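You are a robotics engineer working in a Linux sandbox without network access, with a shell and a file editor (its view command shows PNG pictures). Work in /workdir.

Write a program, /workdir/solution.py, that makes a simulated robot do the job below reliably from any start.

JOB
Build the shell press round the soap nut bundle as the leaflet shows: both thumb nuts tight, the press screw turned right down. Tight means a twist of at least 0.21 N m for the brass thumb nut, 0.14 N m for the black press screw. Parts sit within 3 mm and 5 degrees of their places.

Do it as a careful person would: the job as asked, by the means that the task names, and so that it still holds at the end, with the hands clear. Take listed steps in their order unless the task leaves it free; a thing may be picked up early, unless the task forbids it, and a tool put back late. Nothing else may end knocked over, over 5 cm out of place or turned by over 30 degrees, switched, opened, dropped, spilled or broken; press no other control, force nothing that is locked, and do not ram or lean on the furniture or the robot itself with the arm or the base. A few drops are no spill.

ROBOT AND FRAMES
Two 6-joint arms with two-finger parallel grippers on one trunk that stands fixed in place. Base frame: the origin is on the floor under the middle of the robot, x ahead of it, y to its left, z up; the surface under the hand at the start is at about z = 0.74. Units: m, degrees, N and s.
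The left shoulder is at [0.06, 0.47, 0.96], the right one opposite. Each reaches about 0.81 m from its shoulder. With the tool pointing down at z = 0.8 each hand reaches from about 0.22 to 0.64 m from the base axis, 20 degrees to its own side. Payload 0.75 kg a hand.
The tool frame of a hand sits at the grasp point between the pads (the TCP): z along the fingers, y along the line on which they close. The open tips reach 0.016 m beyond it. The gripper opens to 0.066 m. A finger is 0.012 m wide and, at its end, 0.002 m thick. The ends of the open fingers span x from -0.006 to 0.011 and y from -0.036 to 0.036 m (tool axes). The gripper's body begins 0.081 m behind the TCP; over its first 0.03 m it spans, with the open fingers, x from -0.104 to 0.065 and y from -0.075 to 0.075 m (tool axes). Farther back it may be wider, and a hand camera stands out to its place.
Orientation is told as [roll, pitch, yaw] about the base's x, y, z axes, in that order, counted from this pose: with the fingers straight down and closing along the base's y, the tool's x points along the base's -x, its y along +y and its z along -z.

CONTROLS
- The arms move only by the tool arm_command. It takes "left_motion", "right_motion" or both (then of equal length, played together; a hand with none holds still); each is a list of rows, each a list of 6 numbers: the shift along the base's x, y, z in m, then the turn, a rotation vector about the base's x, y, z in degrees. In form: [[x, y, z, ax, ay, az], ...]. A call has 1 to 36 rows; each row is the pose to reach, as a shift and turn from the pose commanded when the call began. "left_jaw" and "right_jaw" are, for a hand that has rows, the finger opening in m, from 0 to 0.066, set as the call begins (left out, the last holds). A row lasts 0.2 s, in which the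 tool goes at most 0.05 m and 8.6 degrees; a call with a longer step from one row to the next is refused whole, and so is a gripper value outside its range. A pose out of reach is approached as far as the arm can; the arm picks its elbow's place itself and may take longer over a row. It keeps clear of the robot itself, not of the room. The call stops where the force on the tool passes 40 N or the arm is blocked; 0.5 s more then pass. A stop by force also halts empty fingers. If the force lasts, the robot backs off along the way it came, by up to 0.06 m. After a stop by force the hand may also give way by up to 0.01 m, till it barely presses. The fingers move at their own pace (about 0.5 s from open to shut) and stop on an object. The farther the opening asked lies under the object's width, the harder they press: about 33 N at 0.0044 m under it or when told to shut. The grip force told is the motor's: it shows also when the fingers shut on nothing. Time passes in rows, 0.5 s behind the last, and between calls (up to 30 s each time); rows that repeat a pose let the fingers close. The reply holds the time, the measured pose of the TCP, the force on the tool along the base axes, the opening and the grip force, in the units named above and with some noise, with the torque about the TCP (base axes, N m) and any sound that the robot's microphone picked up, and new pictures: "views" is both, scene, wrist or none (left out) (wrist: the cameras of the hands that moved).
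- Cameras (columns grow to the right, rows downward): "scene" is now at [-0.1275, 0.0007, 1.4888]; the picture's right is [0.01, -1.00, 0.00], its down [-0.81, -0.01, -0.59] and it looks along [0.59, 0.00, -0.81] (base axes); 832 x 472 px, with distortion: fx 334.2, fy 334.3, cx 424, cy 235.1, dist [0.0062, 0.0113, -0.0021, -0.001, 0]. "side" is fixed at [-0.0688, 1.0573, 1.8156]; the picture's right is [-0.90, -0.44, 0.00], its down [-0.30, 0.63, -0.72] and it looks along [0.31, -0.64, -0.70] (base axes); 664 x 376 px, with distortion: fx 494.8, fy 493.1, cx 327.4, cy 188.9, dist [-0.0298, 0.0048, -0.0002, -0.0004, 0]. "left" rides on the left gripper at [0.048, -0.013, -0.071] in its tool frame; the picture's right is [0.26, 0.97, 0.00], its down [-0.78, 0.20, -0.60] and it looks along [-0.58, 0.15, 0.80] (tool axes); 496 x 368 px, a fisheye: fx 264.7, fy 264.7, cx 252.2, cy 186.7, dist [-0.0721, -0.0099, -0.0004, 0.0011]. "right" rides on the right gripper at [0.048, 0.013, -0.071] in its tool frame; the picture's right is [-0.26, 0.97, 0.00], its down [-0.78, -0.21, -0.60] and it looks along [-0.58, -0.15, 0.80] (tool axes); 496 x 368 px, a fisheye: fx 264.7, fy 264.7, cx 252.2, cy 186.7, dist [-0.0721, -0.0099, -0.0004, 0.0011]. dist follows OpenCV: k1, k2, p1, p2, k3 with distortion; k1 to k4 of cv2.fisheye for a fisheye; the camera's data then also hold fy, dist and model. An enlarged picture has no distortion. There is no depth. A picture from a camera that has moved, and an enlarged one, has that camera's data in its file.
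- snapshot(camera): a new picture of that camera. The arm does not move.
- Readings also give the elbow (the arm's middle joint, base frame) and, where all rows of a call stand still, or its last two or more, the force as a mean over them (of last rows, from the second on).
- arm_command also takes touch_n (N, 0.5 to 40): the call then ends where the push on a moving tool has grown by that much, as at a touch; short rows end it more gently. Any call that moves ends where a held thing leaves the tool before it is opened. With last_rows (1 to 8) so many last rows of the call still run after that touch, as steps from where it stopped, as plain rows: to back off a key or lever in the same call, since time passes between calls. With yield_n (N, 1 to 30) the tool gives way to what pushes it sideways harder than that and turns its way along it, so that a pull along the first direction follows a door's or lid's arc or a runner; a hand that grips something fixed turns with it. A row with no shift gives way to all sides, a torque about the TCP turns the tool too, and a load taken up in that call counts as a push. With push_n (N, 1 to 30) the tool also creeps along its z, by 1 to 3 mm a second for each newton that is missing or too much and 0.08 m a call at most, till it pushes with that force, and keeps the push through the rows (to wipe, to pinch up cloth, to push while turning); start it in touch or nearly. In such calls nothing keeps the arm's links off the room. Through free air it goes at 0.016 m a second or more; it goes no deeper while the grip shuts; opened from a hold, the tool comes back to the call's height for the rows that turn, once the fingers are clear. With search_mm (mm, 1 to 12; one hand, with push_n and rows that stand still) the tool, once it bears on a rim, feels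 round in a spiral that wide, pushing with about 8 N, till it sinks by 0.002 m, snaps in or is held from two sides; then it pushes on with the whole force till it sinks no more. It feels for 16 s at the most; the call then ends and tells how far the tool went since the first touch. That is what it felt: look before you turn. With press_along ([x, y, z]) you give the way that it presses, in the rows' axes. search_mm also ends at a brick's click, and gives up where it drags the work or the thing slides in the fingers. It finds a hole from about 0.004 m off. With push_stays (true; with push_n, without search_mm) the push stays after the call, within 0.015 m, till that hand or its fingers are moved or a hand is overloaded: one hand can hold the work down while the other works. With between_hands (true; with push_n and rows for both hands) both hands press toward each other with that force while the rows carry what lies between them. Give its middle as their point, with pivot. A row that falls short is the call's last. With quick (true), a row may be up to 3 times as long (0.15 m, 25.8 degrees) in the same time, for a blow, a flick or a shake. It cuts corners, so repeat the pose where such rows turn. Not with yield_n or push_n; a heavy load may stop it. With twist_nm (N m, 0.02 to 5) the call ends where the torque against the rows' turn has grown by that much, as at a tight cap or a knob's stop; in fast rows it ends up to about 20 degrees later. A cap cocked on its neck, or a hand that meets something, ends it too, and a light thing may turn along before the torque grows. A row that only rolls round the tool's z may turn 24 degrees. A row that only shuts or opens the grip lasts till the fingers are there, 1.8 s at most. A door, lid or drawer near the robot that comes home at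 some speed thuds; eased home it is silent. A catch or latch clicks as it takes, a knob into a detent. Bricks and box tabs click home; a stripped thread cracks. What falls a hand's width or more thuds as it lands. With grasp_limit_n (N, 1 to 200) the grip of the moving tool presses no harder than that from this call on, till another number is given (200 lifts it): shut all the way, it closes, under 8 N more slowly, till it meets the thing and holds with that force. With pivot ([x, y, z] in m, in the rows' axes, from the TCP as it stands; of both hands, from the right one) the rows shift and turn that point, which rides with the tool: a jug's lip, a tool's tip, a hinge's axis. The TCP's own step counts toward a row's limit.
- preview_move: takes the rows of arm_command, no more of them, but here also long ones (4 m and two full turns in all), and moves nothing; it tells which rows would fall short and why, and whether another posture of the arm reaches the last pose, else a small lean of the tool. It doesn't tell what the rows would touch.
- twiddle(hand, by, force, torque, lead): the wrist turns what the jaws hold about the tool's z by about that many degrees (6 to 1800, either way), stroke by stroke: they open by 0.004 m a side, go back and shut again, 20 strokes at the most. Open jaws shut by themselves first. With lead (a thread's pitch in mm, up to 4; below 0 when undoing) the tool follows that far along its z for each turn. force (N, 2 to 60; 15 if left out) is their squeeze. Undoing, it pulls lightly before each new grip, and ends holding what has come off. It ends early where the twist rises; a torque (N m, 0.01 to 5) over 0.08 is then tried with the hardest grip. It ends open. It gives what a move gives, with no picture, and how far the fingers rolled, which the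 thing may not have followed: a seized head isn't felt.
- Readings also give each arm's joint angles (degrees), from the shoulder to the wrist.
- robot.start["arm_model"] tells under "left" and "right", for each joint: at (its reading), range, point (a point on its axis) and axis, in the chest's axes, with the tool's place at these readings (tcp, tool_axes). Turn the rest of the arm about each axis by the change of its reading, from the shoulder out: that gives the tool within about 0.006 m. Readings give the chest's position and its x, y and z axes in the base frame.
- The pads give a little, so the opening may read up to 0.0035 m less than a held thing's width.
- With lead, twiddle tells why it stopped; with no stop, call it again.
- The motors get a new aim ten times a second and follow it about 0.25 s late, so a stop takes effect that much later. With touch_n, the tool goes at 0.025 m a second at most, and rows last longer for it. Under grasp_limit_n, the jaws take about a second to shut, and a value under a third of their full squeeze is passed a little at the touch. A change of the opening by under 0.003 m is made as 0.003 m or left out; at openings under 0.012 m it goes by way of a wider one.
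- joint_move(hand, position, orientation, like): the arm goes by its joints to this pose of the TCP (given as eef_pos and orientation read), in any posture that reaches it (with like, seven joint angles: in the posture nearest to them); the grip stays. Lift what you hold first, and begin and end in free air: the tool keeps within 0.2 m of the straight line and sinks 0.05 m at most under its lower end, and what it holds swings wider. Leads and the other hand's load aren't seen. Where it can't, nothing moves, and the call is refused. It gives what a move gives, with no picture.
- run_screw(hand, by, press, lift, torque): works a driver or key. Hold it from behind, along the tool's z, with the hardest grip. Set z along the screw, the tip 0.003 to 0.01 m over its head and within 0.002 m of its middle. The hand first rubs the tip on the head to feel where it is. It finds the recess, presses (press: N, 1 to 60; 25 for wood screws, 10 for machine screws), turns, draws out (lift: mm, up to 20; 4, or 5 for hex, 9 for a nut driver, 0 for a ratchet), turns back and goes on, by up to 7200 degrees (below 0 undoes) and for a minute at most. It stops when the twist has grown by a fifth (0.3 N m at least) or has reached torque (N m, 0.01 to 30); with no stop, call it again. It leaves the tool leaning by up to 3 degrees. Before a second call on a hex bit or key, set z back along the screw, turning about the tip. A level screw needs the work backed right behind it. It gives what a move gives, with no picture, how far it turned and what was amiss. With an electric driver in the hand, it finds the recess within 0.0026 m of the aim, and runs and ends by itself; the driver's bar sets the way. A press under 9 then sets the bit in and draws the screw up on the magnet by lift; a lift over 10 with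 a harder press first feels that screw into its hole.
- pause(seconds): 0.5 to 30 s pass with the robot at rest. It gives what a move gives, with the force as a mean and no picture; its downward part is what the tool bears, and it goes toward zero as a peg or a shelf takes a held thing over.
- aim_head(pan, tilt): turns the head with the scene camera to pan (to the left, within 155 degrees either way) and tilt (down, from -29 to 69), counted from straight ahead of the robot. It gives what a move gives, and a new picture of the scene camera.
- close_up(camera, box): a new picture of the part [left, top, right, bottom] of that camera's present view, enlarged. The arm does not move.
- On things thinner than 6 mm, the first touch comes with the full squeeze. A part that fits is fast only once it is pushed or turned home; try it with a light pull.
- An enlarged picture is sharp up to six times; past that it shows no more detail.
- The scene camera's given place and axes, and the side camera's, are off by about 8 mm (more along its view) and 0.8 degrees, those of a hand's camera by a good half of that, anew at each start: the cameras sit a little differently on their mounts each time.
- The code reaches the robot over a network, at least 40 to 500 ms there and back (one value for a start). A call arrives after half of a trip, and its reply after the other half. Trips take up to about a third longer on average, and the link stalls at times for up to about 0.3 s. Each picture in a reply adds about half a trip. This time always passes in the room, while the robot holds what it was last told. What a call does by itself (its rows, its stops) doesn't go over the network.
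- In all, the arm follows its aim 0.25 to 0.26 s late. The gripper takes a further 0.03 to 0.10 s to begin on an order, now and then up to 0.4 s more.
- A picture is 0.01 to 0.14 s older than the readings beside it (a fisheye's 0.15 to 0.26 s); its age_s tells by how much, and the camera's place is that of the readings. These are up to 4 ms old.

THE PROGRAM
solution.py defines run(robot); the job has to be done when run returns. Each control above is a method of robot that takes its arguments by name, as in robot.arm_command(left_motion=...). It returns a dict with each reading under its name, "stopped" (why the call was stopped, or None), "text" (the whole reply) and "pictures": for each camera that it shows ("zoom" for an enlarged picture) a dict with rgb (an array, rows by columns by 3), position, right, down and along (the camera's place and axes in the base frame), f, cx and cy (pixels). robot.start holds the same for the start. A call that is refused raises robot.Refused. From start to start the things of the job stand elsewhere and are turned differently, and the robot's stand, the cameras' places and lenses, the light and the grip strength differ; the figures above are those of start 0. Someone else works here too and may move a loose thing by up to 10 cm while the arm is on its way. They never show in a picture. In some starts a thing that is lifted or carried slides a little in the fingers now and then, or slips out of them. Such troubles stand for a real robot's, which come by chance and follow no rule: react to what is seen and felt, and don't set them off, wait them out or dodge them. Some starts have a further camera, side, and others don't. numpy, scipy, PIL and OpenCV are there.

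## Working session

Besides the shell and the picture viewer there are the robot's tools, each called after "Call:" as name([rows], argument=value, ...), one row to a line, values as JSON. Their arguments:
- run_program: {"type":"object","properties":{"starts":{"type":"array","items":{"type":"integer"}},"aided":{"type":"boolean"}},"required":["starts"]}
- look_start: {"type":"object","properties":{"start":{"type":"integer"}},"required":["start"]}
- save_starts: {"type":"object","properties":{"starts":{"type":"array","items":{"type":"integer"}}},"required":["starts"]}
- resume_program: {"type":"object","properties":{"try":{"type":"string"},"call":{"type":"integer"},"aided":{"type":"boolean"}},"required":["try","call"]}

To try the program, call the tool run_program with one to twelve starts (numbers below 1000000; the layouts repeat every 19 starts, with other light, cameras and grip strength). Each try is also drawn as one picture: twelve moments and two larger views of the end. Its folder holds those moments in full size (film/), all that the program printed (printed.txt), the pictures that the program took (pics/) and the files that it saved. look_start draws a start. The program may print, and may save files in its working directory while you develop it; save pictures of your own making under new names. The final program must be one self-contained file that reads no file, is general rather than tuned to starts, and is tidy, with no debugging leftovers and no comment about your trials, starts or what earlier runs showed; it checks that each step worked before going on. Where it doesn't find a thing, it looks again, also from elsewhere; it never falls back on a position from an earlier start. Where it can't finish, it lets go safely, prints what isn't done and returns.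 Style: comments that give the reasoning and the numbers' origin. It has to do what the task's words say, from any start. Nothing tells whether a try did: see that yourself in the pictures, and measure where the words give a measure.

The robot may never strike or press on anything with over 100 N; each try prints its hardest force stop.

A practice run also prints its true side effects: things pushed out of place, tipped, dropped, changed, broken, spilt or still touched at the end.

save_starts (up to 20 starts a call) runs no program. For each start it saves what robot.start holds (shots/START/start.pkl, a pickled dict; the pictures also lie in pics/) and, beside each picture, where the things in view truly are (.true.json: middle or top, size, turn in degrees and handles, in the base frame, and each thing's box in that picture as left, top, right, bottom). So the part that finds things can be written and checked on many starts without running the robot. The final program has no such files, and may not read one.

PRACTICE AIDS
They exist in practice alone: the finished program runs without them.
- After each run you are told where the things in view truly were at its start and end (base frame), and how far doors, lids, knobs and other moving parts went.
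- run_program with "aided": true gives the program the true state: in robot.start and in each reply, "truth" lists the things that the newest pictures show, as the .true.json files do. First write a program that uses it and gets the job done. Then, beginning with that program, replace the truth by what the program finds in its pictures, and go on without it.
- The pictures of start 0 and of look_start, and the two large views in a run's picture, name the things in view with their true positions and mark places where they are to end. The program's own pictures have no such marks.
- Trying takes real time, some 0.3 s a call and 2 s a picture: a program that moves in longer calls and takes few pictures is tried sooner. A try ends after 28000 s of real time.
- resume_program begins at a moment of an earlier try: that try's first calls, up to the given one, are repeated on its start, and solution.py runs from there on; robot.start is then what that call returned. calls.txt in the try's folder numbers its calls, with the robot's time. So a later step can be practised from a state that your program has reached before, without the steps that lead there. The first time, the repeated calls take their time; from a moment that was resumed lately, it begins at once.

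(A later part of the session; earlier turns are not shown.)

```bash
cd /workdir && cat src/find.py && cat src/fit.py
```

```text
# ----------------------------------------------------------------------------
# Finding things in the head camera's picture of the whole table
# ----------------------------------------------------------------------------

def mosaic(tiles):
    """Joins overlapping close-ups of one view; they are exposed differently, so they are blended."""
    f = tiles[0]['f']
    spans = [(np.array([[0, 0], t['rgb'].shape[1::-1]]) - (t['cx'], t['cy'])) * f / t['f'] for t in tiles]
    low, high = np.min(spans, axis=(0, 1)), np.max(spans, axis=(0, 1))
    size = tuple(int(n) for n in high - low)
    total = np.zeros((size[1], size[0], 4), np.float32)
    for tile in tiles:
        k = f / tile['f']
        rows, columns = (np.minimum(np.arange(n) + 1, n - np.arange(n)).clip(0, 60) for n in tile['rgb'].shape[:2])
        weight = np.outer(rows, columns).astype(np.float32)[..., None]
        onto = np.c_[k * np.eye(2), -low - 0.5 - k * (np.array([tile['cx'], tile['cy']]) - 0.5)]
        total += cv2.warpAffine(np.dstack([tile['rgb'] * weight, weight]), onto, size, flags=cv2.INTER_CUBIC)
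    rgb = (total[..., :3] / np.maximum(total[..., 3:], 0.01)).clip(0, 255)
    return Picture({**tiles[0], 'rgb': rgb, 'cx': -low[0], 'cy': -low[1]})


def grid(low, high, step):
    xs, ys = (np.arange(a, b + step / 2, step) for a, b in zip(low, high))
    return np.stack(np.meshgrid(xs, ys), axis=-1).reshape(-1, 2)


def inside(body, places):
    """How far the places are inside the edge of the board or of the frame's base; below zero off it."""
    flat = (np.asarray(places)[..., :2] - body.position[:2]) @ body.pose[:2, :2]
    return (body.shape.floor[:2] - np.abs(flat)).min(axis=-1)


def surface(bodies, places, margin=0.0):
    """The height of the table at the places, or of the slabs among the bodies, that far inside their edges."""
    return np.max([np.where(inside(body, places) > margin, body.position[2] + body.shape.floor[2], TABLE)
                   for body in bodies if body.shape.floor is not None], axis=0)


def stood(bodies, shape, axes, places):
    """Where the shape's origin is when it lies with these axes and its middle over the places."""
    depth = ((shape.skin - shape.middle) @ axes.T)[:, 2].min()
    return np.concatenate([places, (surface(bodies, places) - depth)[..., None]], axis=-1) - axes @ shape.middle


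def support_of(views, body, scenery):
    """The support of one body. All directions count alike, or any straight line would pass for a disc seen edge on."""
    hits, layers = Fit(views, [body], {}, scenery).hits()
    weights = 1 / (np.bincount(layers)[layers] + 3)
    return hits @ weights / max(weights.sum(), 1)


def fit_part(views, part, scenery, shift, tilt, turn):
    """Fits a loose part that may be off by so many mm and degrees. Returns the share of its edges that show."""
    def freedoms(along, up, tilt, turn):
        spin = 0 if part.shape.round else turn
        return np.c_[freedom((along, along, up)),
                     freedom(0, (tilt, tilt, spin), part.pose[:3, :3], part.middle - part.position)]

    Fit(views, [part], {part: freedoms(shift, 2, tilt, turn)}, scenery).search(1500).refine()
    loose, support = part.pose, support_of(views, part, scenery)
    axes = swing(part.axis, UP) @ loose[:3, :3]
    origin = part.middle - axes @ part.shape.middle
    foot = apply(loose, part.shape.skin[part.shape.skin[:, 2] < 1 * MM])
    floor = surface([body for body in scenery if body is not part], foot, 2 * MM).max()
    if angle_between(part.axis, UP) < 12 * DEG and abs(origin[2] - floor) < 14 * MM:
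        # Flat on what is under it is the likelier pose, if that explains the edges about as well.
        part.pose = pose((*origin[:2], floor), axes)
        Fit(views, [part], {part: freedoms(2, 1, 0, 2)}, scenery).refine()
        flat = support_of(views, part, scenery)
        if flat > support - 0.04:
            return flat
        part.pose = loose
    return support


def tilts(step):
    """Attitudes of a round part all over the sphere, so many degrees apart."""
    return [rot(UP * a) @ rot([tilt * DEG, 0, 0]) for tilt in range(step, 180, step)
            for a in np.arange(0, 2 * math.pi, step * DEG / math.sin(tilt * DEG))] + [DOWN]


def turn_over(views, part, scenery):
    """A tilted part has much the same outline in many attitudes, the bundle most of all. So all are tried
    about its middle, and the one that explains the most edge wins; the less tilted, if they tie."""
    (picture, camera), middle, first = views[0], part.middle, part.pose
    credit = picture.edge_credit(max(2, 0.8 * MM * picture.focal[0] / np.linalg.norm(middle - camera.position)))
    shifts = np.random.default_rng(0).standard_normal((150, 3))
    scores = []
    for axes in tilts(12):
        part.pose = pose(middle - axes @ part.shape.middle, axes)
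        t = Traces(picture, camera, part, [part], {part: freedom(1.5)}, 5)
        earned = picture.look_up(credit, t.pixels + np.einsum('nik,sk->sni', t.motion, shifts), t.layer)
        scores.append(((earned - 0.3).sum(axis=1).max(), part.pose))
    offers = []
    for part.pose in [first] + [T for _, T in sorted(scores, key=lambda item: -item[0])[:4]]:
        support = fit_part(views, part, scenery, 2, 6, 20)
        count = len(Traces(picture, camera, part, scenery, {}, 4).index)
        offers.append(((support - 0.5) * count * (1 + 0.06 * part.axis[2]), support, part.pose))
    _, support, part.pose = max(offers, key=lambda offer: offer[0])
    return support


class Survey:
    """One picture of the work area, in which things are looked for by their outlines.

    What has been found is struck out, so that the rest is sought among the edges left over.
    Mirages are places where something once seemed to lie, but did not show from close by.
    """

    AREA = (0.20, -0.52), (0.72, 0.52)  # from the robot's base plate to the leaflet, and within reach

    def __init__(self, picture, mirages, camera=None):
        self.picture, self.mirages = picture, mirages
        self.camera = camera or Body('scene', place=picture.told)
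        self.explained = np.zeros(picture.edges.shape[1:], np.uint8)
        self.credits = {}

    def pixels(self, points):
        return self.picture.project(apply(inv(self.camera.pose), points))

    def view_of(self, body):
        half = (body.shape.radius + 25 * MM) * self.picture.focal[0] / np.linalg.norm(body.middle - self.camera.position)
        return [(self.picture.around(self.pixels(body.middle), half), self.camera)]

    def discredit(self, body):
        """What is taken off the support of a find, for each time that something was sought there in vain."""
        return 0.08 * sum(np.linalg.norm(body.middle - place) < 20 * MM for place in self.mirages)

    def strike_out(self, body):
        for skin in body.shape.skins:
            outline = cv2.convexHull(self.pixels(apply(body.pose, skin)).round().astype(np.int32))
            cv2.fillConvexPoly(self.explained, outline, 1)
            cv2.polylines(self.explained, [outline], True, 1, 5)

    def strike_out_edges(self, body):
        """For the board: parts lie on it and across its rim, so only its own edges are taken away."""
        t = Traces(self.picture, self.camera, body, [body], {}, 1)
        for k, layer in enumerate(self.picture.edges):
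            band = np.zeros(layer.shape, np.uint8)
            for pixel in t.pixels[(t.layer - k + 1) % DIRECTIONS < 3].round().astype(int):
                cv2.circle(band, tuple(pixel.tolist()), 5, 1, -1)
            layer[band > 0] = False
        self.picture.measure_edges()
        self.credits = {}

    def places(self, known, shape, step):
        """The places of the work area with enough unexplained edge round them to be this shape."""
        board, places = known[0], grid(*self.AREA, step)
        middles = np.c_[places, surface(known, places) + shape.middle[2]]
        shown = self.picture.shows(apply(inv(self.camera.pose), middles))
        places, pixels = places[shown], self.pixels(middles[shown])
        half = shape.radius * self.picture.focal[0] / ((TABLE - self.camera.position[2]) / self.camera.axis[2])
        left_over = (self.picture.edges.any(axis=0) & (self.explained == 0)).astype(np.float32)
        length = cv2.boxFilter(left_over, -1, (int(2 * half),) * 2, normalize=False)
        behind_board = (places - board.position[:2]) @ board.pose[:2, 1] > board.shape.floor[1] + 25 * MM
        return places[(self.picture.look_up(length[None], pixels, 0) > 2.5 * half) & ~behind_board]

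    def scan(self, shape, poses, tolerance):
        """Scores the shape at many poses, given as (axes, origins) pairs; the best ones come first."""
        if tolerance not in self.credits:
            self.credits[tolerance] = self.picture.edge_credit(tolerance)
        credit, back = self.credits[tolerance], inv(self.camera.pose)
        focal, centre = self.picture.focal.astype(np.float32), self.picture.centre.astype(np.float32)
        found = []
        for axes, origins in poses:
            # The outline changes little over 15 cm, so one serves a whole block of places.
            blocks = np.floor(origins[:, :2] / 0.15) @ (1, 100)
            for block in np.unique(blocks):
                these = origins[blocks == block]
                trial = Body('trial', shape, pose(these.mean(axis=0), axes))
                t = Traces(self.picture, self.camera, trial, [trial], {}, max(5, 150 * shape.radius))
                if len(t.index) < 12:
                    continue
                points = (apply(back, t.world).astype(np.float32)
                          + ((these - trial.position) @ back[:3, :3].T).astype(np.float32)[:, None])
                pixels = points[..., :2] / points[..., 2:] * focal + centre
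                earned = self.picture.look_up(credit, pixels, t.layer)
                score = (earned * (1 - 0.8 * self.picture.look_up(self.explained[None], pixels, 0))).mean(axis=1)
                for _ in range(2):
                    best = np.argmax(score)
                    found.append((score[best], pose(these[best], axes)))
                    score[np.linalg.norm(these - these[best], axis=1) < 20 * MM] = -1
        return [T for score, T in sorted(found, key=lambda item: -item[0]) if score > 0.12]

    def find_board(self, board):
        """Finds the board, long side towards the robot; as it lies level, it also levels the camera."""
        places = grid((0.40, -0.30), (0.66, 0.30), 10 * MM)
        origins = np.c_[places, np.full(len(places), TABLE)]
        poses = [(rot(UP * turn * DEG), origins) for turn in range(-120, -59, 2)]
        for T in self.scan(board.shape, poses, 9)[:3]:
            board.pose, self.camera.pose = T, self.picture.told
            free = {self.camera: freedom(8, 0.8), board: freedom((10, 10, 0), (0, 0, 2))}
            if Fit([(self.picture, self.camera)], [board], free, [board]).search(1200).refine(4).support() > 0.45:
                self.strike_out_edges(board)
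                return True
        return False

    def find_board_again(self, board):
        """The head has not moved, but the board lies loose on the table."""
        view, before = [(self.picture, self.camera)], board.pose
        fit = Fit(view, [board], {board: freedom((4, 4, 0), (0, 0, 1))}, [board]).search(800).refine(4)
        if fit.support() < 0.45 and not self.find_board(board):
            board.pose = before
        self.strike_out_edges(board)

    def candidates(self, part, known, toppled):
        """The best few fitted poses of a part, standing or in any attitude, with their support."""
        shape = part.shape
        attitudes = [rot(UP * a) for a in np.arange(0, shape.period, shape.period / shape.turns)]
        if toppled and part.name == 'bridge':  # one end propped up, rolled over an edge, on its side or back
            tips = [(0, 13), (0, 25), (0, -13), (0, -25), (22, 0), (-22, 0), (90, 0), (-90, 0), (180, 0)]
            attitudes = [axes @ rot([roll * DEG, pitch * DEG, 0]) for axes in attitudes for roll, pitch in tips]
        elif toppled:
            attitudes = tilts(22)
        step = max(2.5 * MM, shape.radius / 20)
        places = self.places(known, shape, step)
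        poses = [(axes, stood(known, shape, axes, places)) for axes in attitudes]
        results, tried = [], []
        for T in self.scan(shape, poses, 2.5 if step < 3 * MM else 5):
            trial = Body(part.name, shape, T)
            if any(np.linalg.norm(trial.middle - middle) < 15 * MM and angle_between(trial.axis, axis) < 30 * DEG
                   for middle, axis in tried):
                continue
            tried.append((trial.middle, trial.axis))
            tilt = 0 if part.name == 'frame' else 10
            support = fit_part(self.view_of(trial), trial, known + [trial], 1.2 * step / MM, tilt, 5)
            results.append((support - self.discredit(trial), trial.pose))
            if len(results) == (6 if toppled else 3):
                break
        return results

    def find(self, parts, known):
        """Finds the parts, the clearest first, among the known things, of which the board is the first.
        Returns those that it did not find."""
        missing, known = list(parts), list(known)
        for toppled, enough in ((False, 0.75), (True, 0.68)):
            offers = []
            for part in missing:
                if not any(part.shape is other.shape for _, other, _ in offers):
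                    offers += [(support, part, T) for attitude in {False, toppled}
                               for support, T in self.candidates(part, known, attitude)]
            for support, like, T in sorted(offers, key=lambda offer: -offer[0]):
                part = next((part for part in missing if part.shape is like.shape), None)
                trial = Body('trial', like.shape, T)
                if part and support > enough and all(gap(trial, other) > -4 * MM for other in known[1:]):
                    part.pose = T
                    if part.axis[2] < 0.98 and part.name != 'bridge':
                        turn_over(self.view_of(part), part, known + [part])
                    missing.remove(part)
                    known.append(part)
                    self.strike_out(part)
        return missing


# ----------------------------------------------------------------------------
# Fitting shapes to pictures
# ----------------------------------------------------------------------------

class Body:
    """Something with a pose, counted from the body that carries it, if any."""

    def __init__(self, name, shape=None, place=None, parent=None):
        self.name, self.shape, self.parent = name, shape, parent
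        self.local = np.eye(4) if place is None else place

    @property
    def pose(self):
        return self.local if self.parent is None else self.parent.pose @ self.local

    @pose.setter
    def pose(self, T):
        self.local = T if self.parent is None else inv(self.parent.pose) @ T

    @property
    def position(self):
        return self.pose[:3, 3]

    @property
    def axis(self):
        return self.pose[:3, 2]

    @property
    def middle(self):
        return apply(self.pose, self.shape.middle)

    def hang_on(self, parent):
        T = self.pose
        self.parent = parent
        self.pose = T

    def rides_on(self, other):
        return self is other or (self.parent is not None and self.parent.rides_on(other))


def gap(a, b, enough=0.03):
    """The clearance between two bodies; beyond enough it is only a lower bound."""
    A, B = a.pose, b.pose
    apart = np.linalg.norm(apply(A, a.shape.middle) - apply(B, b.shape.middle)) - a.shape.radius - b.shape.radius
    if apart > enough:
        return apart
    between = inv(B) @ A
    return min(b.shape.distance(apply(between, a.shape.skin)), a.shape.distance(apply(inv(between), b.shape.skin)))


def freedom(shift=0.0, turn=0.0, axes=np.eye(3), about=None):
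    """Columns of one-sigma changes of a pose: shift in mm and turn in degrees along the axes.

    about is the offset from the body's origin of the point that it would turn about.
    """
    shifts = axes * np.broadcast_to(shift, 3) * MM
    turns = axes * np.broadcast_to(turn, 3) * DEG
    lever = np.zeros((3, 3)) if about is None else np.cross(about, turns.T).T
    columns = np.block([[shifts, lever], [np.zeros((3, 3)), turns]])
    return columns[:, np.abs(columns).sum(axis=0) > 0]


class Traces:
    """The visible edge samples of one body in one picture, and how they move with the unknowns."""

    def __init__(self, picture, camera, body, scenery, free, spacing):
        self.picture, self.body = picture, body
        T, C = body.pose, camera.pose
        eye = C[:3, 3]
        points, tangents, facing = body.shape.outline(apply(inv(T), eye))
        index = np.flatnonzero(facing)
        world = apply(T, points[index])
        shown = picture.shows(apply(inv(C), world))
        index, world = index[shown], world[shown]
        for other in scenery:
            if len(index) and may_hide(other, world, eye):
                # Look from just in front of the edge, so that what it rests on does not hide it.
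                back, front = inv(other.pose), world + 2.5 * MM * unit(eye - world)
                grow = -0.25 * MM if other is body else 0.5 * MM
                seen = ~other.shape.hides(apply(back, front), apply(back, eye), grow)
                index, world = index[seen], world[seen]
        inside = apply(inv(C), world)
        pixels = picture.project(inside)
        slopes = np.stack([(picture.project(inside + d * 1e-5) - pixels) / 1e-5 for d in C[:3, :3]], axis=2)
        along = np.einsum('nij,nj->ni', slopes, tangents[index] @ T[:3, :3].T)
        # Thin the samples out to about one in so many pixels of edge.
        keep = np.diff(np.floor(np.cumsum(np.minimum(np.linalg.norm(along, axis=1) * Shape.STEP * MM / spacing, 1))),
                       prepend=0) > 0
        self.index, self.world, self.pixels, slopes = index[keep], world[keep], pixels[keep], slopes[keep]
        self.normals = unit(along[keep] @ [[0, 1], [-1, 0]])
        self.scale = picture.focal[0] / np.linalg.norm(inside[keep], axis=1)  # pixels a metre
        self.layer = np.round(np.arctan2(*self.normals.T[::-1]) * DIRECTIONS / math.pi).astype(int) % DIRECTIONS
        blocks = [np.zeros((len(slopes), 2, 0))]
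        for mover, basis in free.items():
            sign = int(body.rides_on(mover)) - int(camera.rides_on(mover))
            turning = np.cross((self.world - mover.position)[:, None], slopes)
            blocks.append(sign * np.concatenate([slopes, turning], axis=2) @ basis)
        self.motion = np.concatenate(blocks, axis=2)
        self.across = np.einsum('ni,nik->nk', self.normals, self.motion)


def may_hide(body, points, eye):
    aside = np.linalg.norm(np.cross(unit(points - eye), body.middle - eye), axis=1)
    return aside.min() < body.shape.radius + 2 * MM


class Fit:
    """Moves the free bodies so that the targets' edges lie on edges in the pictures.

    views are (picture, camera) pairs, and free tells how far each body may be off (see freedom).
    The unknowns count in those sigmas, so their prior is a unit Gaussian.
    """

    def __init__(self, views, targets, free, scenery):
        self.views, self.targets, self.free, self.scenery = views, targets, free, scenery
        self.count = sum(basis.shape[1] for basis in free.values())
        self.state = np.zeros(self.count)
        self.information, self.covariance = np.eye(self.count), np.eye(self.count)
        self.random = np.random.default_rng(0)
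        self.start = {body: body.local for body in free}
        self.start_world = {body: body.pose for body in free}

    def set(self, state):
        self.state, first = state, 0
        for body, basis in self.free.items():
            change = basis @ state[first:first + basis.shape[1]]
            first += basis.shape[1]
            shift, turn = change.reshape(2, 3) @ self.start_world[body][:3, :3]
            body.local = self.start[body] @ pose(shift, rot(turn))

    def undo(self):
        self.set(np.zeros(self.count))

    def traces(self, spacing):
        found = [Traces(picture, camera, body, self.scenery, self.free, spacing)
                 for picture, camera in self.views for body in self.targets]
        return [t for t in found if len(t.index) > 2]

    def search(self, samples=2500):
        """Finds the right basin by trying many poses against blurred edges, the best ones ever finer."""
        for rounds in ((1.0, 0.4), (0.15,)):
            traces = self.traces(8)
            if not traces:
                break
            sway = np.median(np.concatenate([np.linalg.norm(t.motion, axis=(1, 2)) for t in traces]))
            pool = self.state[None]
            for width in rounds:
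                tolerance = max(1.3, 0.17 * sway * width)
                credits = {picture: picture.edge_credit(tolerance) for picture in {t.picture for t in traces}}
                for shrink in (1.0, 0.4):
                    noise = self.random.standard_normal((samples, self.count)) * width * shrink
                    pool = np.vstack([pool, pool[np.arange(samples) % len(pool)] + noise])
                    score = -0.5 * (pool ** 2).sum(axis=1)
                    change = (pool - self.state).astype(np.float32)
                    for t in traces:
                        moved = (change @ t.motion.reshape(-1, self.count).T.astype(np.float32))
                        pixels = t.pixels.astype(np.float32) + moved.reshape(len(pool), -1, 2)
                        score += t.picture.look_up(credits[t.picture], pixels, t.layer).sum(axis=1)
                    pool = pool[np.argsort(-score)[:25]]
            self.set(pool[0])
        self.covariance = np.eye(self.count) * 0.2 ** 2
        return self

    def refine(self, rounds=3):
        """Least squares on the edges found across the predicted ones, from many starts at first."""
        for number in range(rounds):
            traces = self.traces(4)
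            if not traces:
                break
            offsets, weights = [], []
            for t in traces:
                sway = np.sqrt(np.einsum('nk,kl,nl->n', t.across, self.covariance, t.across))
                found = t.picture.edges_across(t.pixels, t.normals, int(np.clip(2.5 * sway.max() + 3, 4, 24)))
                offsets.append(found[0])
                weights.append(found[1])
            offsets, weights = np.vstack(offsets), np.vstack(weights)
            J = np.vstack([t.across for t in traces])
            # An edge is good to half a pixel, and the shapes to about 0.15 mm.
            floor = np.hypot(0.5, 0.15 * MM * np.concatenate([t.scale for t in traces]))
            sway = np.sqrt(np.einsum('nk,kl,nl->n', J, self.covariance, J))
            starts = self.random.multivariate_normal(np.zeros(self.count), self.covariance, 1 if number else 24)
            starts[0] = 0
            for blur in (0.5, 0.35, 0.25, 0.17, 0.1, 0.05, 0, 0, 0):
                width = np.hypot(floor, blur * sway)
                misses = offsets - (starts @ J.T)[..., None]
                shares = weights * np.exp(-0.5 * np.minimum((misses / width[:, None]) ** 2, 60))
                total = shares.sum(axis=2) + 0.08
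                # Neighbouring samples err alike, so about six of them count as one.
                pull = (shares * misses).sum(axis=2) / total / (6 * width ** 2)
                stiffness = (1 - 0.08 / total) / (6 * width ** 2)
                information = (J.T * stiffness[:, None]) @ J + np.eye(self.count)
                gradient = pull @ J - self.state - starts
                starts = starts + np.linalg.solve(information, gradient[..., None])[..., 0]
            best = np.argmax(np.log(total).sum(axis=1) / 6 - 0.5 * ((self.state + starts) ** 2).sum(axis=1))
            self.set(self.state + starts[best])
            self.information = information[best]
            self.covariance = 4 * np.linalg.inv(self.information)
        return self

    def hits(self):
        """How well each visible edge sample lies on an edge, from 0 to 1, and the direction of each."""
        hits, layers = [np.zeros(0)], [np.zeros(0, int)]
        for t in self.traces(4):
            offsets, weights = t.picture.edges_across(t.pixels, t.normals, 5)
            near = np.abs(offsets) < np.hypot(0.9, 0.3 * MM * t.scale)[:, None]
            hits.append(np.minimum((weights * near).max(axis=1) / 0.4, 1))
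            layers.append(t.layer)
        return np.concatenate(hits), np.concatenate(layers)

    def support(self):
        """The share of the visible edge samples that lie on an edge."""
        hits = self.hits()[0]
        return hits.sum() / max(len(hits), 1)
```

```bash
cd /workdir && cat src/geom.py src/parts.py
```

```text
import contextlib
import copy
import functools
import itertools
import math

import cv2
import numpy as np
from scipy.ndimage import gaussian_filter1d
from scipy.spatial import ConvexHull
from scipy.spatial.transform import Rotation

MM = 0.001
DEG = math.pi / 180
UP = np.array([0.0, 0.0, 1.0])
DOWN = np.diag([-1.0, 1.0, -1.0])  # the tool's axes at orientation [0, 0, 0]
DIRECTIONS = 12  # edge directions told apart


# ----------------------------------------------------------------------------
# Poses are 4x4 matrices; lengths are metres and angles radians unless marked.
# ----------------------------------------------------------------------------

def unit(v):
    v = np.asarray(v, float)
    return v / (np.linalg.norm(v, axis=-1, keepdims=True) + 1e-12)


def rot(vector):
    return Rotation.from_rotvec(np.asarray(vector, float)).as_matrix()


def rotvec(matrix):
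    return Rotation.from_matrix(matrix[:3, :3]).as_rotvec()


def pose(position=(0, 0, 0), axes=None):
    T = np.eye(4)
    T[:3, 3] = position
    if axes is not None:
        T[:3, :3] = axes
    return T


def inv(T):
    return pose(-T[:3, :3].T @ T[:3, 3], T[:3, :3].T)


def apply(T, points):
    return np.asarray(points, float) @ T[:3, :3].T + T[:3, 3]


def nudged(T, change):
    """T shifted by change[:3] and turned about its own origin by change[3:]."""
    return pose(T[:3, 3] + change[:3], rot(change[3:6]) @ T[:3, :3])


def difference(T, reference):
    """The change that nudges reference onto T."""
    return np.r_[T[:3, 3] - reference[:3, 3], rotvec(T[:3, :3] @ reference[:3, :3].T)]


def shifted(T, shift):
    return pose(T[:3, 3] + shift, T[:3, :3])


def swing(a, b):
    """The smallest rotation that takes direction a to direction b."""
    a, b = unit(a), unit(b)
    axis = np.cross(a, b)
    return rot(unit(axis) * math.atan2(np.linalg.norm(axis), a @ b))


def angle_between(a, b):
    return math.acos(np.clip(unit(a) @ unit(b), -1, 1))


def heading(v):
    return math.atan2(v[1], v[0])


def wrap(angle):
    return (angle + math.pi) % (2 * math.pi) - math.pi


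# ----------------------------------------------------------------------------
# Shapes: the edges that a camera sees of a thing, and the solids that hide them.
# ----------------------------------------------------------------------------

class Shape:
    """Built in millimetres, kept in metres."""

    STEP = 2.0  # mm between edge samples

    def __init__(self, period=None):
        """period: the turn about z after which it looks the same again; None if it is round."""
        self.round = period is None
        self.period = period or 2 * math.pi
        self.turns = 1 if self.round else round(period / (7.5 * DEG if period > 2 else 20 * DEG))
        self.edges = np.zeros((0, 13))  # point, tangent, both faces' normals, 1 if a crease
        self.cones = []                 # x, y, r0, z0, r1, z1: their outline depends on the eye
        self.tubes = []                 # x, y, inner r, outer r, z0, z1
        self.hulls = []                 # half-spaces of convex solids
        self.skins = []                 # points on each solid, for clearances and silhouettes
        self.floor = None               # half length, half width and height of a slab that things can stand on

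    def add(self, points, tangents, first, second, crease):
        columns = [np.broadcast_to(c, points.shape) for c in (points * MM, tangents, first, second)]
        self.edges = np.vstack([self.edges, np.c_[np.hstack(columns), np.full(len(points), crease)]])

    def lathe(self, profile, at=(0, 0), skip=(), smooth=False):
        """A turned surface; the (r, z) profile runs with the material on its left."""
        profile = np.array(profile, float)
        along = unit(np.diff(profile, axis=0))
        normals = np.c_[along[:, 1], -along[:, 0]]
        for i in range(1, len(profile) - 1):
            if i in skip:
                continue
            r, z = profile[i]
            a = np.linspace(0, 2 * math.pi, max(24, int(2 * math.pi * r / self.STEP)), endpoint=False)
            out = np.c_[np.cos(a), np.sin(a), 0 * a]
            faces = [out * n[0] + UP * n[1] for n in normals[i - 1:i + 1]]
            self.add(out * r + [*at, z], np.cross(UP, out), *faces, not smooth)
        for (r0, z0), (r1, z1) in zip(profile, profile[1:]):
            if z1 - z0 > 1.5:
                self.cones.append(np.array([*at, r0, z0, r1, z1]) * MM)
        return self

    def tube(self, inner, outer, z0, z1, at=(0, 0)):
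        self.tubes.append(np.array([*at, inner, outer, z0, z1]) * MM)
        a = np.linspace(0, 2 * math.pi, max(8, int(outer)), endpoint=False)
        heights = np.linspace(z0, z1, 2 + int((z1 - z0) / 8))
        self.skins.append(np.vstack([np.c_[at[0] + outer * np.cos(a), at[1] + outer * np.sin(a), z + 0 * a]
                                     for z in heights]) * MM)
        return self

    def hull(self, points):
        points = np.array(points, float) * MM
        planes = np.unique(ConvexHull(points).equations.round(7), axis=0)
        on = np.abs(points @ planes[:, :3].T + planes[:, 3]) < 1e-6
        ribs = [np.linspace(points[i], points[j], 2 + int(np.linalg.norm(points[i] - points[j]) / (8 * MM)))
                for i, j in itertools.combinations(range(len(points)), 2) if (on[i] & on[j]).sum() > 1]
        self.hulls.append(planes)
        self.skins.append(np.unique(np.vstack(ribs).round(6), axis=0))
        return self

    def skin(self):
        return np.vstack(self.skins)

    def middle(self):
        return (self.skin.min(axis=0) + self.skin.max(axis=0)) / 2

    def radius(self):
        return np.linalg.norm(self.skin - self.middle, axis=1).max()

    def distance(self, points):
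        """How far the nearest of the points is from the solids at least; below zero if inside."""
        gaps = [(points @ planes[:, :3].T + planes[:, 3]).max(axis=1).min() for planes in self.hulls]
        for x, y, inner, outer, z0, z1 in self.tubes:
            r = np.hypot(points[:, 0] - x, points[:, 1] - y)
            sideways = np.maximum(r - outer, inner - r) if inner else r - outer
            gaps.append(np.maximum(sideways, np.maximum(z0 - points[:, 2], points[:, 2] - z1)).min())
        return min(gaps)

    def line(self, a, b, first, second, step=None, crease=True):
        a, b = np.array(a, float), np.array(b, float)
        n = max(2, int(np.linalg.norm(b - a) / (step or self.STEP)))
        self.add(a + np.outer((np.arange(n) + 0.5) / n, b - a), unit(b - a), unit(first), unit(second), crease)
        return self

    def box(self, low, high, radius=0.0, step=None):
        """A block; rounded edges only show where they are its outline, at one of three facets."""
        bounds = np.array([low, high], float)
        axes = np.eye(3)
        facets = np.linspace(0, math.pi / 2, 4 if radius else 2)
        for k, s, t in itertools.product(range(3), (0, 1), (0, 1)):
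            i, j = (k + 1) % 3, (k + 2) % 3
            u, v = axes[i] * (2 * s - 1), axes[j] * (2 * t - 1)
            middle = axes[i] * bounds[s, i] + axes[j] * bounds[t, j] - radius * (u + v)
            normals = [u * math.cos(a) + v * math.sin(a) for a in facets]
            for first, second in zip(normals, normals[1:]):
                at = middle + radius * unit(first + second)
                self.line(at + axes[k] * (low[k] + radius), at + axes[k] * (high[k] - radius),
                          first, second, step, crease=not radius)
        return self.block(bounds[0] + 0.3 * radius, bounds[1] - 0.3 * radius)

    def slab(self, x, y, z, radius, step=None):
        self.floor = np.array([x, y, z]) * MM
        return self.box((-x, -y, 0), (x, y, z), radius, step)

    def block(self, low, high):
        return self.hull(list(itertools.product(*zip(low, high))))

    def outline(self, eye):
        """Points, tangents and facing flags of all edges as seen from eye."""
        e = self.edges
        towards = eye - e[:, :3]
        first = np.einsum('ij,ij->i', towards, e[:, 6:9]) > 0
        second = np.einsum('ij,ij->i', towards, e[:, 9:12]) > 0
        points, tangents = [e[:, :3]], [e[:, 3:6]]
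        facing = [np.where(e[:, 12] > 0, first | second, first ^ second)]
        for x, y, r0, z0, r1, z1 in self.cones:
            flat = eye[:2] - (x, y)
            cosine = (r0 + (r1 - r0) * (eye[2] - z0) / (z1 - z0)) / (np.linalg.norm(flat) + 1e-9)
            n = max(1, round((z1 - z0) / MM / self.STEP))
            for side in (-1, 1):
                a = heading(flat) + side * math.acos(np.clip(cosine, -1, 1))
                low = np.array([x + r0 * math.cos(a), y + r0 * math.sin(a), z0])
                high = np.array([x + r1 * math.cos(a), y + r1 * math.sin(a), z1])
                points.append(low + np.outer((np.arange(n) + 0.5) / n, high - low))
                tangents.append(np.tile(unit(high - low), (n, 1)))
                facing.append(np.full(n, abs(cosine) < 1))
        return np.vstack(points), np.vstack(tangents), np.concatenate(facing)

    def hides(self, points, eye, grow):
        """Which of the points this shape, grown by so much, hides from eye."""
        ray = eye - points
        ray[np.abs(ray) < 1e-9] = 1e-9
        hidden = np.zeros(len(points), bool)
        for planes in self.hulls:
            slope = ray @ planes[:, :3].T + 1e-12
            t = (grow - planes[:, 3] - points @ planes[:, :3].T) / slope
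            enter = np.where(slope < 0, t, 0).max(axis=1)
            leave = np.where(slope > 0, t, 1).min(axis=1)
            hidden |= np.maximum(enter, 0) < np.minimum(leave, 1)
        for x, y, inner, outer, z0, z1 in self.tubes:
            ta, tb = (z0 - grow - points[:, 2]) / ray[:, 2], (z1 + grow - points[:, 2]) / ray[:, 2]
            flat = points[:, :2] - (x, y)
            speed = (ray[:, :2] ** 2).sum(axis=1)
            middle = -(flat * ray[:, :2]).sum(axis=1) / speed
            miss = (flat ** 2).sum(axis=1) - middle ** 2 * speed
            half = np.sqrt(np.maximum((outer + grow) ** 2 - miss, 0) / speed)
            enter = np.maximum(np.maximum(np.minimum(ta, tb), middle - half), 0)
            leave = np.minimum(np.minimum(np.maximum(ta, tb), middle + half), 1)
            bore = np.sqrt(np.maximum((inner - grow) ** 2 - miss, 0) / speed) if inner > max(grow, 0) else 0
            hidden |= (enter < leave) & ((enter < middle - bore) | (leave > middle + bore))
        return hidden


# ----------------------------------------------------------------------------
# Pictures
# ----------------------------------------------------------------------------

class Picture:
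    def __init__(self, data):
        self.rgb = np.asarray(data['rgb'])
        axes = np.array([data['right'], data['down'], data['along']], float).T
        self.told = pose(data['position'], Rotation.from_matrix(axes).as_matrix())
        self.focal = np.array([data['f'], data.get('fy', data['f'])], float)
        self.centre = np.array([data['cx'], data['cy']]) - 0.5  # told from the first pixel's corner
        self.model, self.dist = data.get('model'), data.get('dist')
        self.size = np.array(self.rgb.shape[1::-1])
        # The square root evens out the contrast of edges in light and in shade.
        self.tone = cv2.GaussianBlur(np.sqrt(self.rgb.astype(np.float32) * 255 + 400), (0, 0), 0.6)
        self.find_edges()

    def around(self, pixel, half):
        """The square part of the picture round a pixel."""
        left, top = np.clip(pixel - half, 0, self.size - 20).astype(int)
        part = copy.copy(self)
        part.tone = self.tone[top:top + 2 * int(half), left:left + 2 * int(half)]
        part.centre, part.size = self.centre - (left, top), np.array(part.tone.shape[1::-1])
        part.edges = self.edges[:, top:top + 2 * int(half), left:left + 2 * int(half)]
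        part.measure_edges()
        return part

    def project(self, points):
        """Pixels of points given in the camera's axes."""
        flat = points[..., :2] / np.maximum(points[..., 2:], 1e-4)
        r2 = (flat ** 2).sum(axis=-1, keepdims=True)
        if self.model == 'fisheye':
            r = np.sqrt(r2) + 1e-9
            a = np.arctan(r)
            flat = flat / r * a * (1 + sum(k * a ** (2 * i + 2) for i, k in enumerate(self.dist)))
        elif self.model:
            k1, k2, p1, p2, k3 = self.dist
            tangential = np.array([p2, p1])
            flat = flat * (1 + r2 * (k1 + r2 * (k2 + r2 * k3)) + 2 * (flat @ tangential)[..., None]) + r2 * tangential
        return flat * self.focal + self.centre

    def shows(self, points, margin=3):
        pixels = self.project(points)
        ahead = unit(points)[..., 2] > 0.52  # the fisheye's image circle ends 60 degrees off its axis
        return ahead & (pixels > margin).all(axis=-1) & (pixels < self.size - 1 - margin).all(axis=-1)

    def sample(self, pixels, image=None):
        grid = np.ascontiguousarray(pixels, np.float32)
        return cv2.remap(self.tone if image is None else image, grid, None, cv2.INTER_LINEAR,
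                         borderMode=cv2.BORDER_REPLICATE)

    def find_edges(self):
        """One layer of edge pixels for each direction; the thresholds follow the picture's grain."""
        smooth = cv2.GaussianBlur(self.tone, (0, 0), 0.7)
        gx, gy = (cv2.Sobel(smooth, cv2.CV_32F, *order) / 8 for order in ((1, 0), (0, 1)))
        xx, yy, xy = (np.einsum('ijk,ijk->ij', a, b) for a, b in ((gx, gx), (gy, gy), (gx, gy)))
        direction = 0.5 * np.arctan2(2 * xy, xx - yy)
        strength = np.sqrt(0.5 * (xx + yy + np.hypot(xx - yy, 2 * xy)))
        self.grain = max(float(np.percentile(np.append(strength[strength > 0.02], 0), 35)), 0.25)
        dx, dy = ((30 * strength * f(direction)).astype(np.int16) for f in (np.cos, np.sin))
        weak = max(3 * self.grain, 1.2)
        found = cv2.Canny(dx, dy, 30 * weak, 30 * 2 * weak, L2gradient=True) > 0
        self.edges = np.zeros((DIRECTIONS, *found.shape), bool)
        for k, layer in enumerate(self.edges):
            layer[found] = np.abs(np.cos(direction[found] - k * math.pi / DIRECTIONS)) > math.cos(16 * DEG)
        self.measure_edges()

    def measure_edges(self):
        distances = (cv2.distanceTransform((~layer).astype(np.uint8), cv2.DIST_L2, 5) for layer in self.edges)
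        self.edge_distance = [np.minimum(distance, 200).astype(np.float16) for distance in distances]

    def edge_credit(self, tolerance):
        """Near 1 on an edge of the right direction, less what clutter would earn there by chance."""
        credit = np.empty(self.edges.shape, np.float32)
        for k, distance in enumerate(self.edge_distance):
            near = cv2.exp(-0.5 * np.minimum(distance.astype(np.float32) / np.float32(tolerance), 6) ** 2)
            credit[k] = near - 0.7 * cv2.blur(near, (int(10 * tolerance + 20),) * 2)
        credit[:, [0, -1]] = credit[:, :, [0, -1]] = 0  # what falls outside the picture is looked up here
        return credit

    def look_up(self, credit, pixels, layer):
        x = np.clip(pixels[..., 0] + 0.5, 0, self.size[0] - 1).astype(np.int32)
        y = np.clip(pixels[..., 1] + 0.5, 0, self.size[1] - 1).astype(np.int32)
        return credit[layer, y, x]

    def edges_across(self, pixels, normals, reach, keep=5):
        """The strongest edges on a short line across each predicted edge: offsets and weights."""
        steps = np.arange(-reach - 2, reach + 2.1, 0.5)
        line = pixels[:, None] + steps[:, None] * normals[:, None]
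        tangents = (normals @ [[0, 1], [-1, 0]])[:, None]
        lanes = [self.sample(line + k * tangents) for k in (-2, -1, 0, 1, 2)]
        across = np.linalg.norm(gaussian_filter1d(sum(lanes) / 5, 1.2, axis=1, order=1), axis=2) * 2
        along = np.linalg.norm(lanes[3] + lanes[4] - lanes[0] - lanes[1], axis=2) / 6
        low, mid, high = across[:, :-2], across[:, 1:-1], across[:, 2:]
        offsets = steps[1:-1] + 0.25 * (low - high) / np.minimum(low + high - 2 * mid, -1e-6)
        contrast = np.maximum(mid - 1.2 * self.grain, 0)
        weights = contrast / (contrast + 1.5) * np.exp(-6 * (along[:, 1:-1] / (mid + 1e-6)) ** 2)
        weights *= (mid > low) & (mid >= high) & (np.abs(steps[1:-1]) <= reach)
        best = np.argsort(-weights, axis=1)[:, :keep]
        return np.take_along_axis(offsets, best, 1), np.take_along_axis(weights, best, 1)


# ----------------------------------------------------------------------------
# The kit and the gripper. Sizes are in mm, measured on the parts; each part's origin is the
# middle of its underside.
# ----------------------------------------------------------------------------

TABLE = 0.740
POST = 66 * MM  # from the frame's middle to either post
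TIP = 16 * MM  # how far the fingers reach beyond the TCP
PAD = np.array([1, 0, 13]) * MM  # where they bear on a part, in the tool's axes


def board_shape():
    shape = Shape(2 * math.pi).slab(300, 145, 8, 2, step=4)
    for x in (165, 235):  # the bridge's rests
        shape.box((x - 4, -103, 8), (x + 4, -67, 18))
    holder = [(13, 8), (10, 8), (10, 30), (6.5, 30), (6.5, 9)]
    return shape.lathe(holder, at=(200, 80)).tube(6.5, 10, 8, 30, at=(200, 80))


def frame_shape():
    shape = Shape(math.pi).slab(88, 52, 16, 3)
    ring = [(39, 16), (34.4, 16), (34.4, 21), (31.3, 21), (30.3, 20), (30.3, 16), (0, 16)]
    shape.lathe(ring, skip=(1, 3)).tube(30.3, 34.4, 16, 20.6)
    post = [(12, 16), (7, 16), (7, 129.6), (4, 129.6), (4, 149.4), (2.8, 150.6), (0, 150.6)]
    for x in (-66, 66):
        shape.lathe(post, at=(x, 0), skip=(3, 4)).tube(0, 7, 16, 129.6, (x, 0)).tube(0, 4, 129.6, 150, (x, 0))
    return shape


def cup_shape():
    profile = [(0, 0), (29.5, 0), (29.5, 44), (26.5, 44), (26.5, 3)]
    return Shape().lathe(profile).tube(26.5, 29.5, 0, 44).tube(0, 29.5, 0, 3)


def sieve_shape():
    profile = [(0, 0), (24.4, 0), (25.8, 1.4), (25.8, 6), (29.5, 6), (29.5, 16), (25.7, 16), (24.5, 14.8),
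               (24.5, 10), (0, 10)]
    return Shape().lathe(profile, skip=(2, 3)).tube(24.9, 29.5, 6, 16).tube(0, 25, 0, 10)


def basket_shape():
    profile = [(22.4, 5), (22.4, 0), (24, 0), (24, 48), (22.4, 48), (22.4, 5)]
    return Shape().lathe(profile, skip=(1,)).tube(22.4, 24, 0, 48)


def bundle_shape():
    barrel = [(0, 0), (14.8, 0), (18.6, 5), (19.8, 12.5), (19.1, 21.8), (16.5, 27), (9, 30), (0, 30)]
    shape = Shape().lathe(barrel, smooth=True).lathe([(9, 30), (7.5, 30), (5.3, 30), (0, 30)])
    return shape.tube(0, 19, 5, 22).tube(0, 15.5, 0, 27.5).tube(0, 9, 27.5, 30)


def ram_shape():
    profile = [(0, 0), (21, 0), (21, 8), (9, 8), (9, 29), (8, 30), (0, 30)]
    return Shape().lathe(profile, skip=(4,)).tube(0, 21, 0, 8).tube(0, 9, 8, 29.5)


def bridge_shape():
    shape = Shape(math.pi).box((-82, -15, 0), (82, 15, 12))
    for x in (-66, 66):
        shape.lathe([(7, 12), (4.4, 12), (4.4, 11)], at=(x, 0))
    return shape.lathe([(11, 12), (11, 13.4), (7.6, 13.4), (6.3, 12.2), (6.3, 11)], skip=(2,))


def nut_shape():
    profile = [(4.3, 1), (4.3, 0), (7.5, 0), (7.5, 5), (13.8, 5), (13.8, 14), (4.3, 14), (4.3, 13)]
    return Shape().lathe(profile).tube(0, 13.8, 5, 14).tube(0, 7.5, 0, 5)


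def screw_shape():
    shape = Shape(math.pi / 3).lathe([(0, 0), (4.6, 0), (5.9, 1.3), (5.9, 38.3)], skip=(2,)).tube(0, 5.9, 0, 38.3)
    # The knob has six lobes, one of them on the x axis, and a 1 mm chamfer on top.
    a = np.arange(72) * math.pi / 36
    out = np.c_[np.cos(a), np.sin(a), 0 * a]
    r = 21.1 + 1.9 * np.cos(6 * a)[:, None]
    tangents = unit(np.cross(UP, out) * r - out * 6 * 1.9 * np.sin(6 * a)[:, None])
    normals = np.cross(tangents, UP)
    shape.add(out * r + UP * 38.3, tangents, normals, -UP, True)
    shape.add(out * r + UP * 49, tangents, normals, unit(normals + UP), False)
    shape.add(out * (r - 1) + UP * 50, tangents, unit(normals + UP), UP, True)
    for lobe in out[::12]:
        shape.tube(0, 6, 38.3, 49.3, lobe[:2] * 17)
    return shape.tube(0, 19.2, 38.3, 49.3)


def finger_shape(side):
    """In the tool's axes with the jaws shut. Three straight edges outline it in the hand's camera."""
    mirror = np.array([1, side, 1])
    corners = [(x, y, z) for xs, ys, z in (((-1.2, 8.7), (0, 2), 16), ((-23, 21), (6, 28), -45),
                                           ((-23, 23), (4, 28), -81)) for x in xs for y in ys]
    shape = Shape().hull(np.array(corners) * mirror)
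    for a, b in (((8.7, 0, 16), (-1.2, 0, 16)), ((-1.2, 0, 16), (-17.6, 4.5, -30)), ((8.7, 1.9, 16), (13.9, 13.2, -10))):
        shape.line(mirror * a, mirror * b, (1, 0, -1), (1, 0, -1), step=1)
    return shape


def palm_shape(side):
    """The finger rail, the wrist, the unused camera on one side and the fisheye on the other."""
    shape = Shape().block((-30, -75, -111), (30, 75, -81)).block((-35, -45, -235), (35, 45, -111))
    return shape.block((-104, -25, -145), (-30, 25, -81)).block((30, 13 * side - 12, -95), (66, 13 * side + 12, -66))
```

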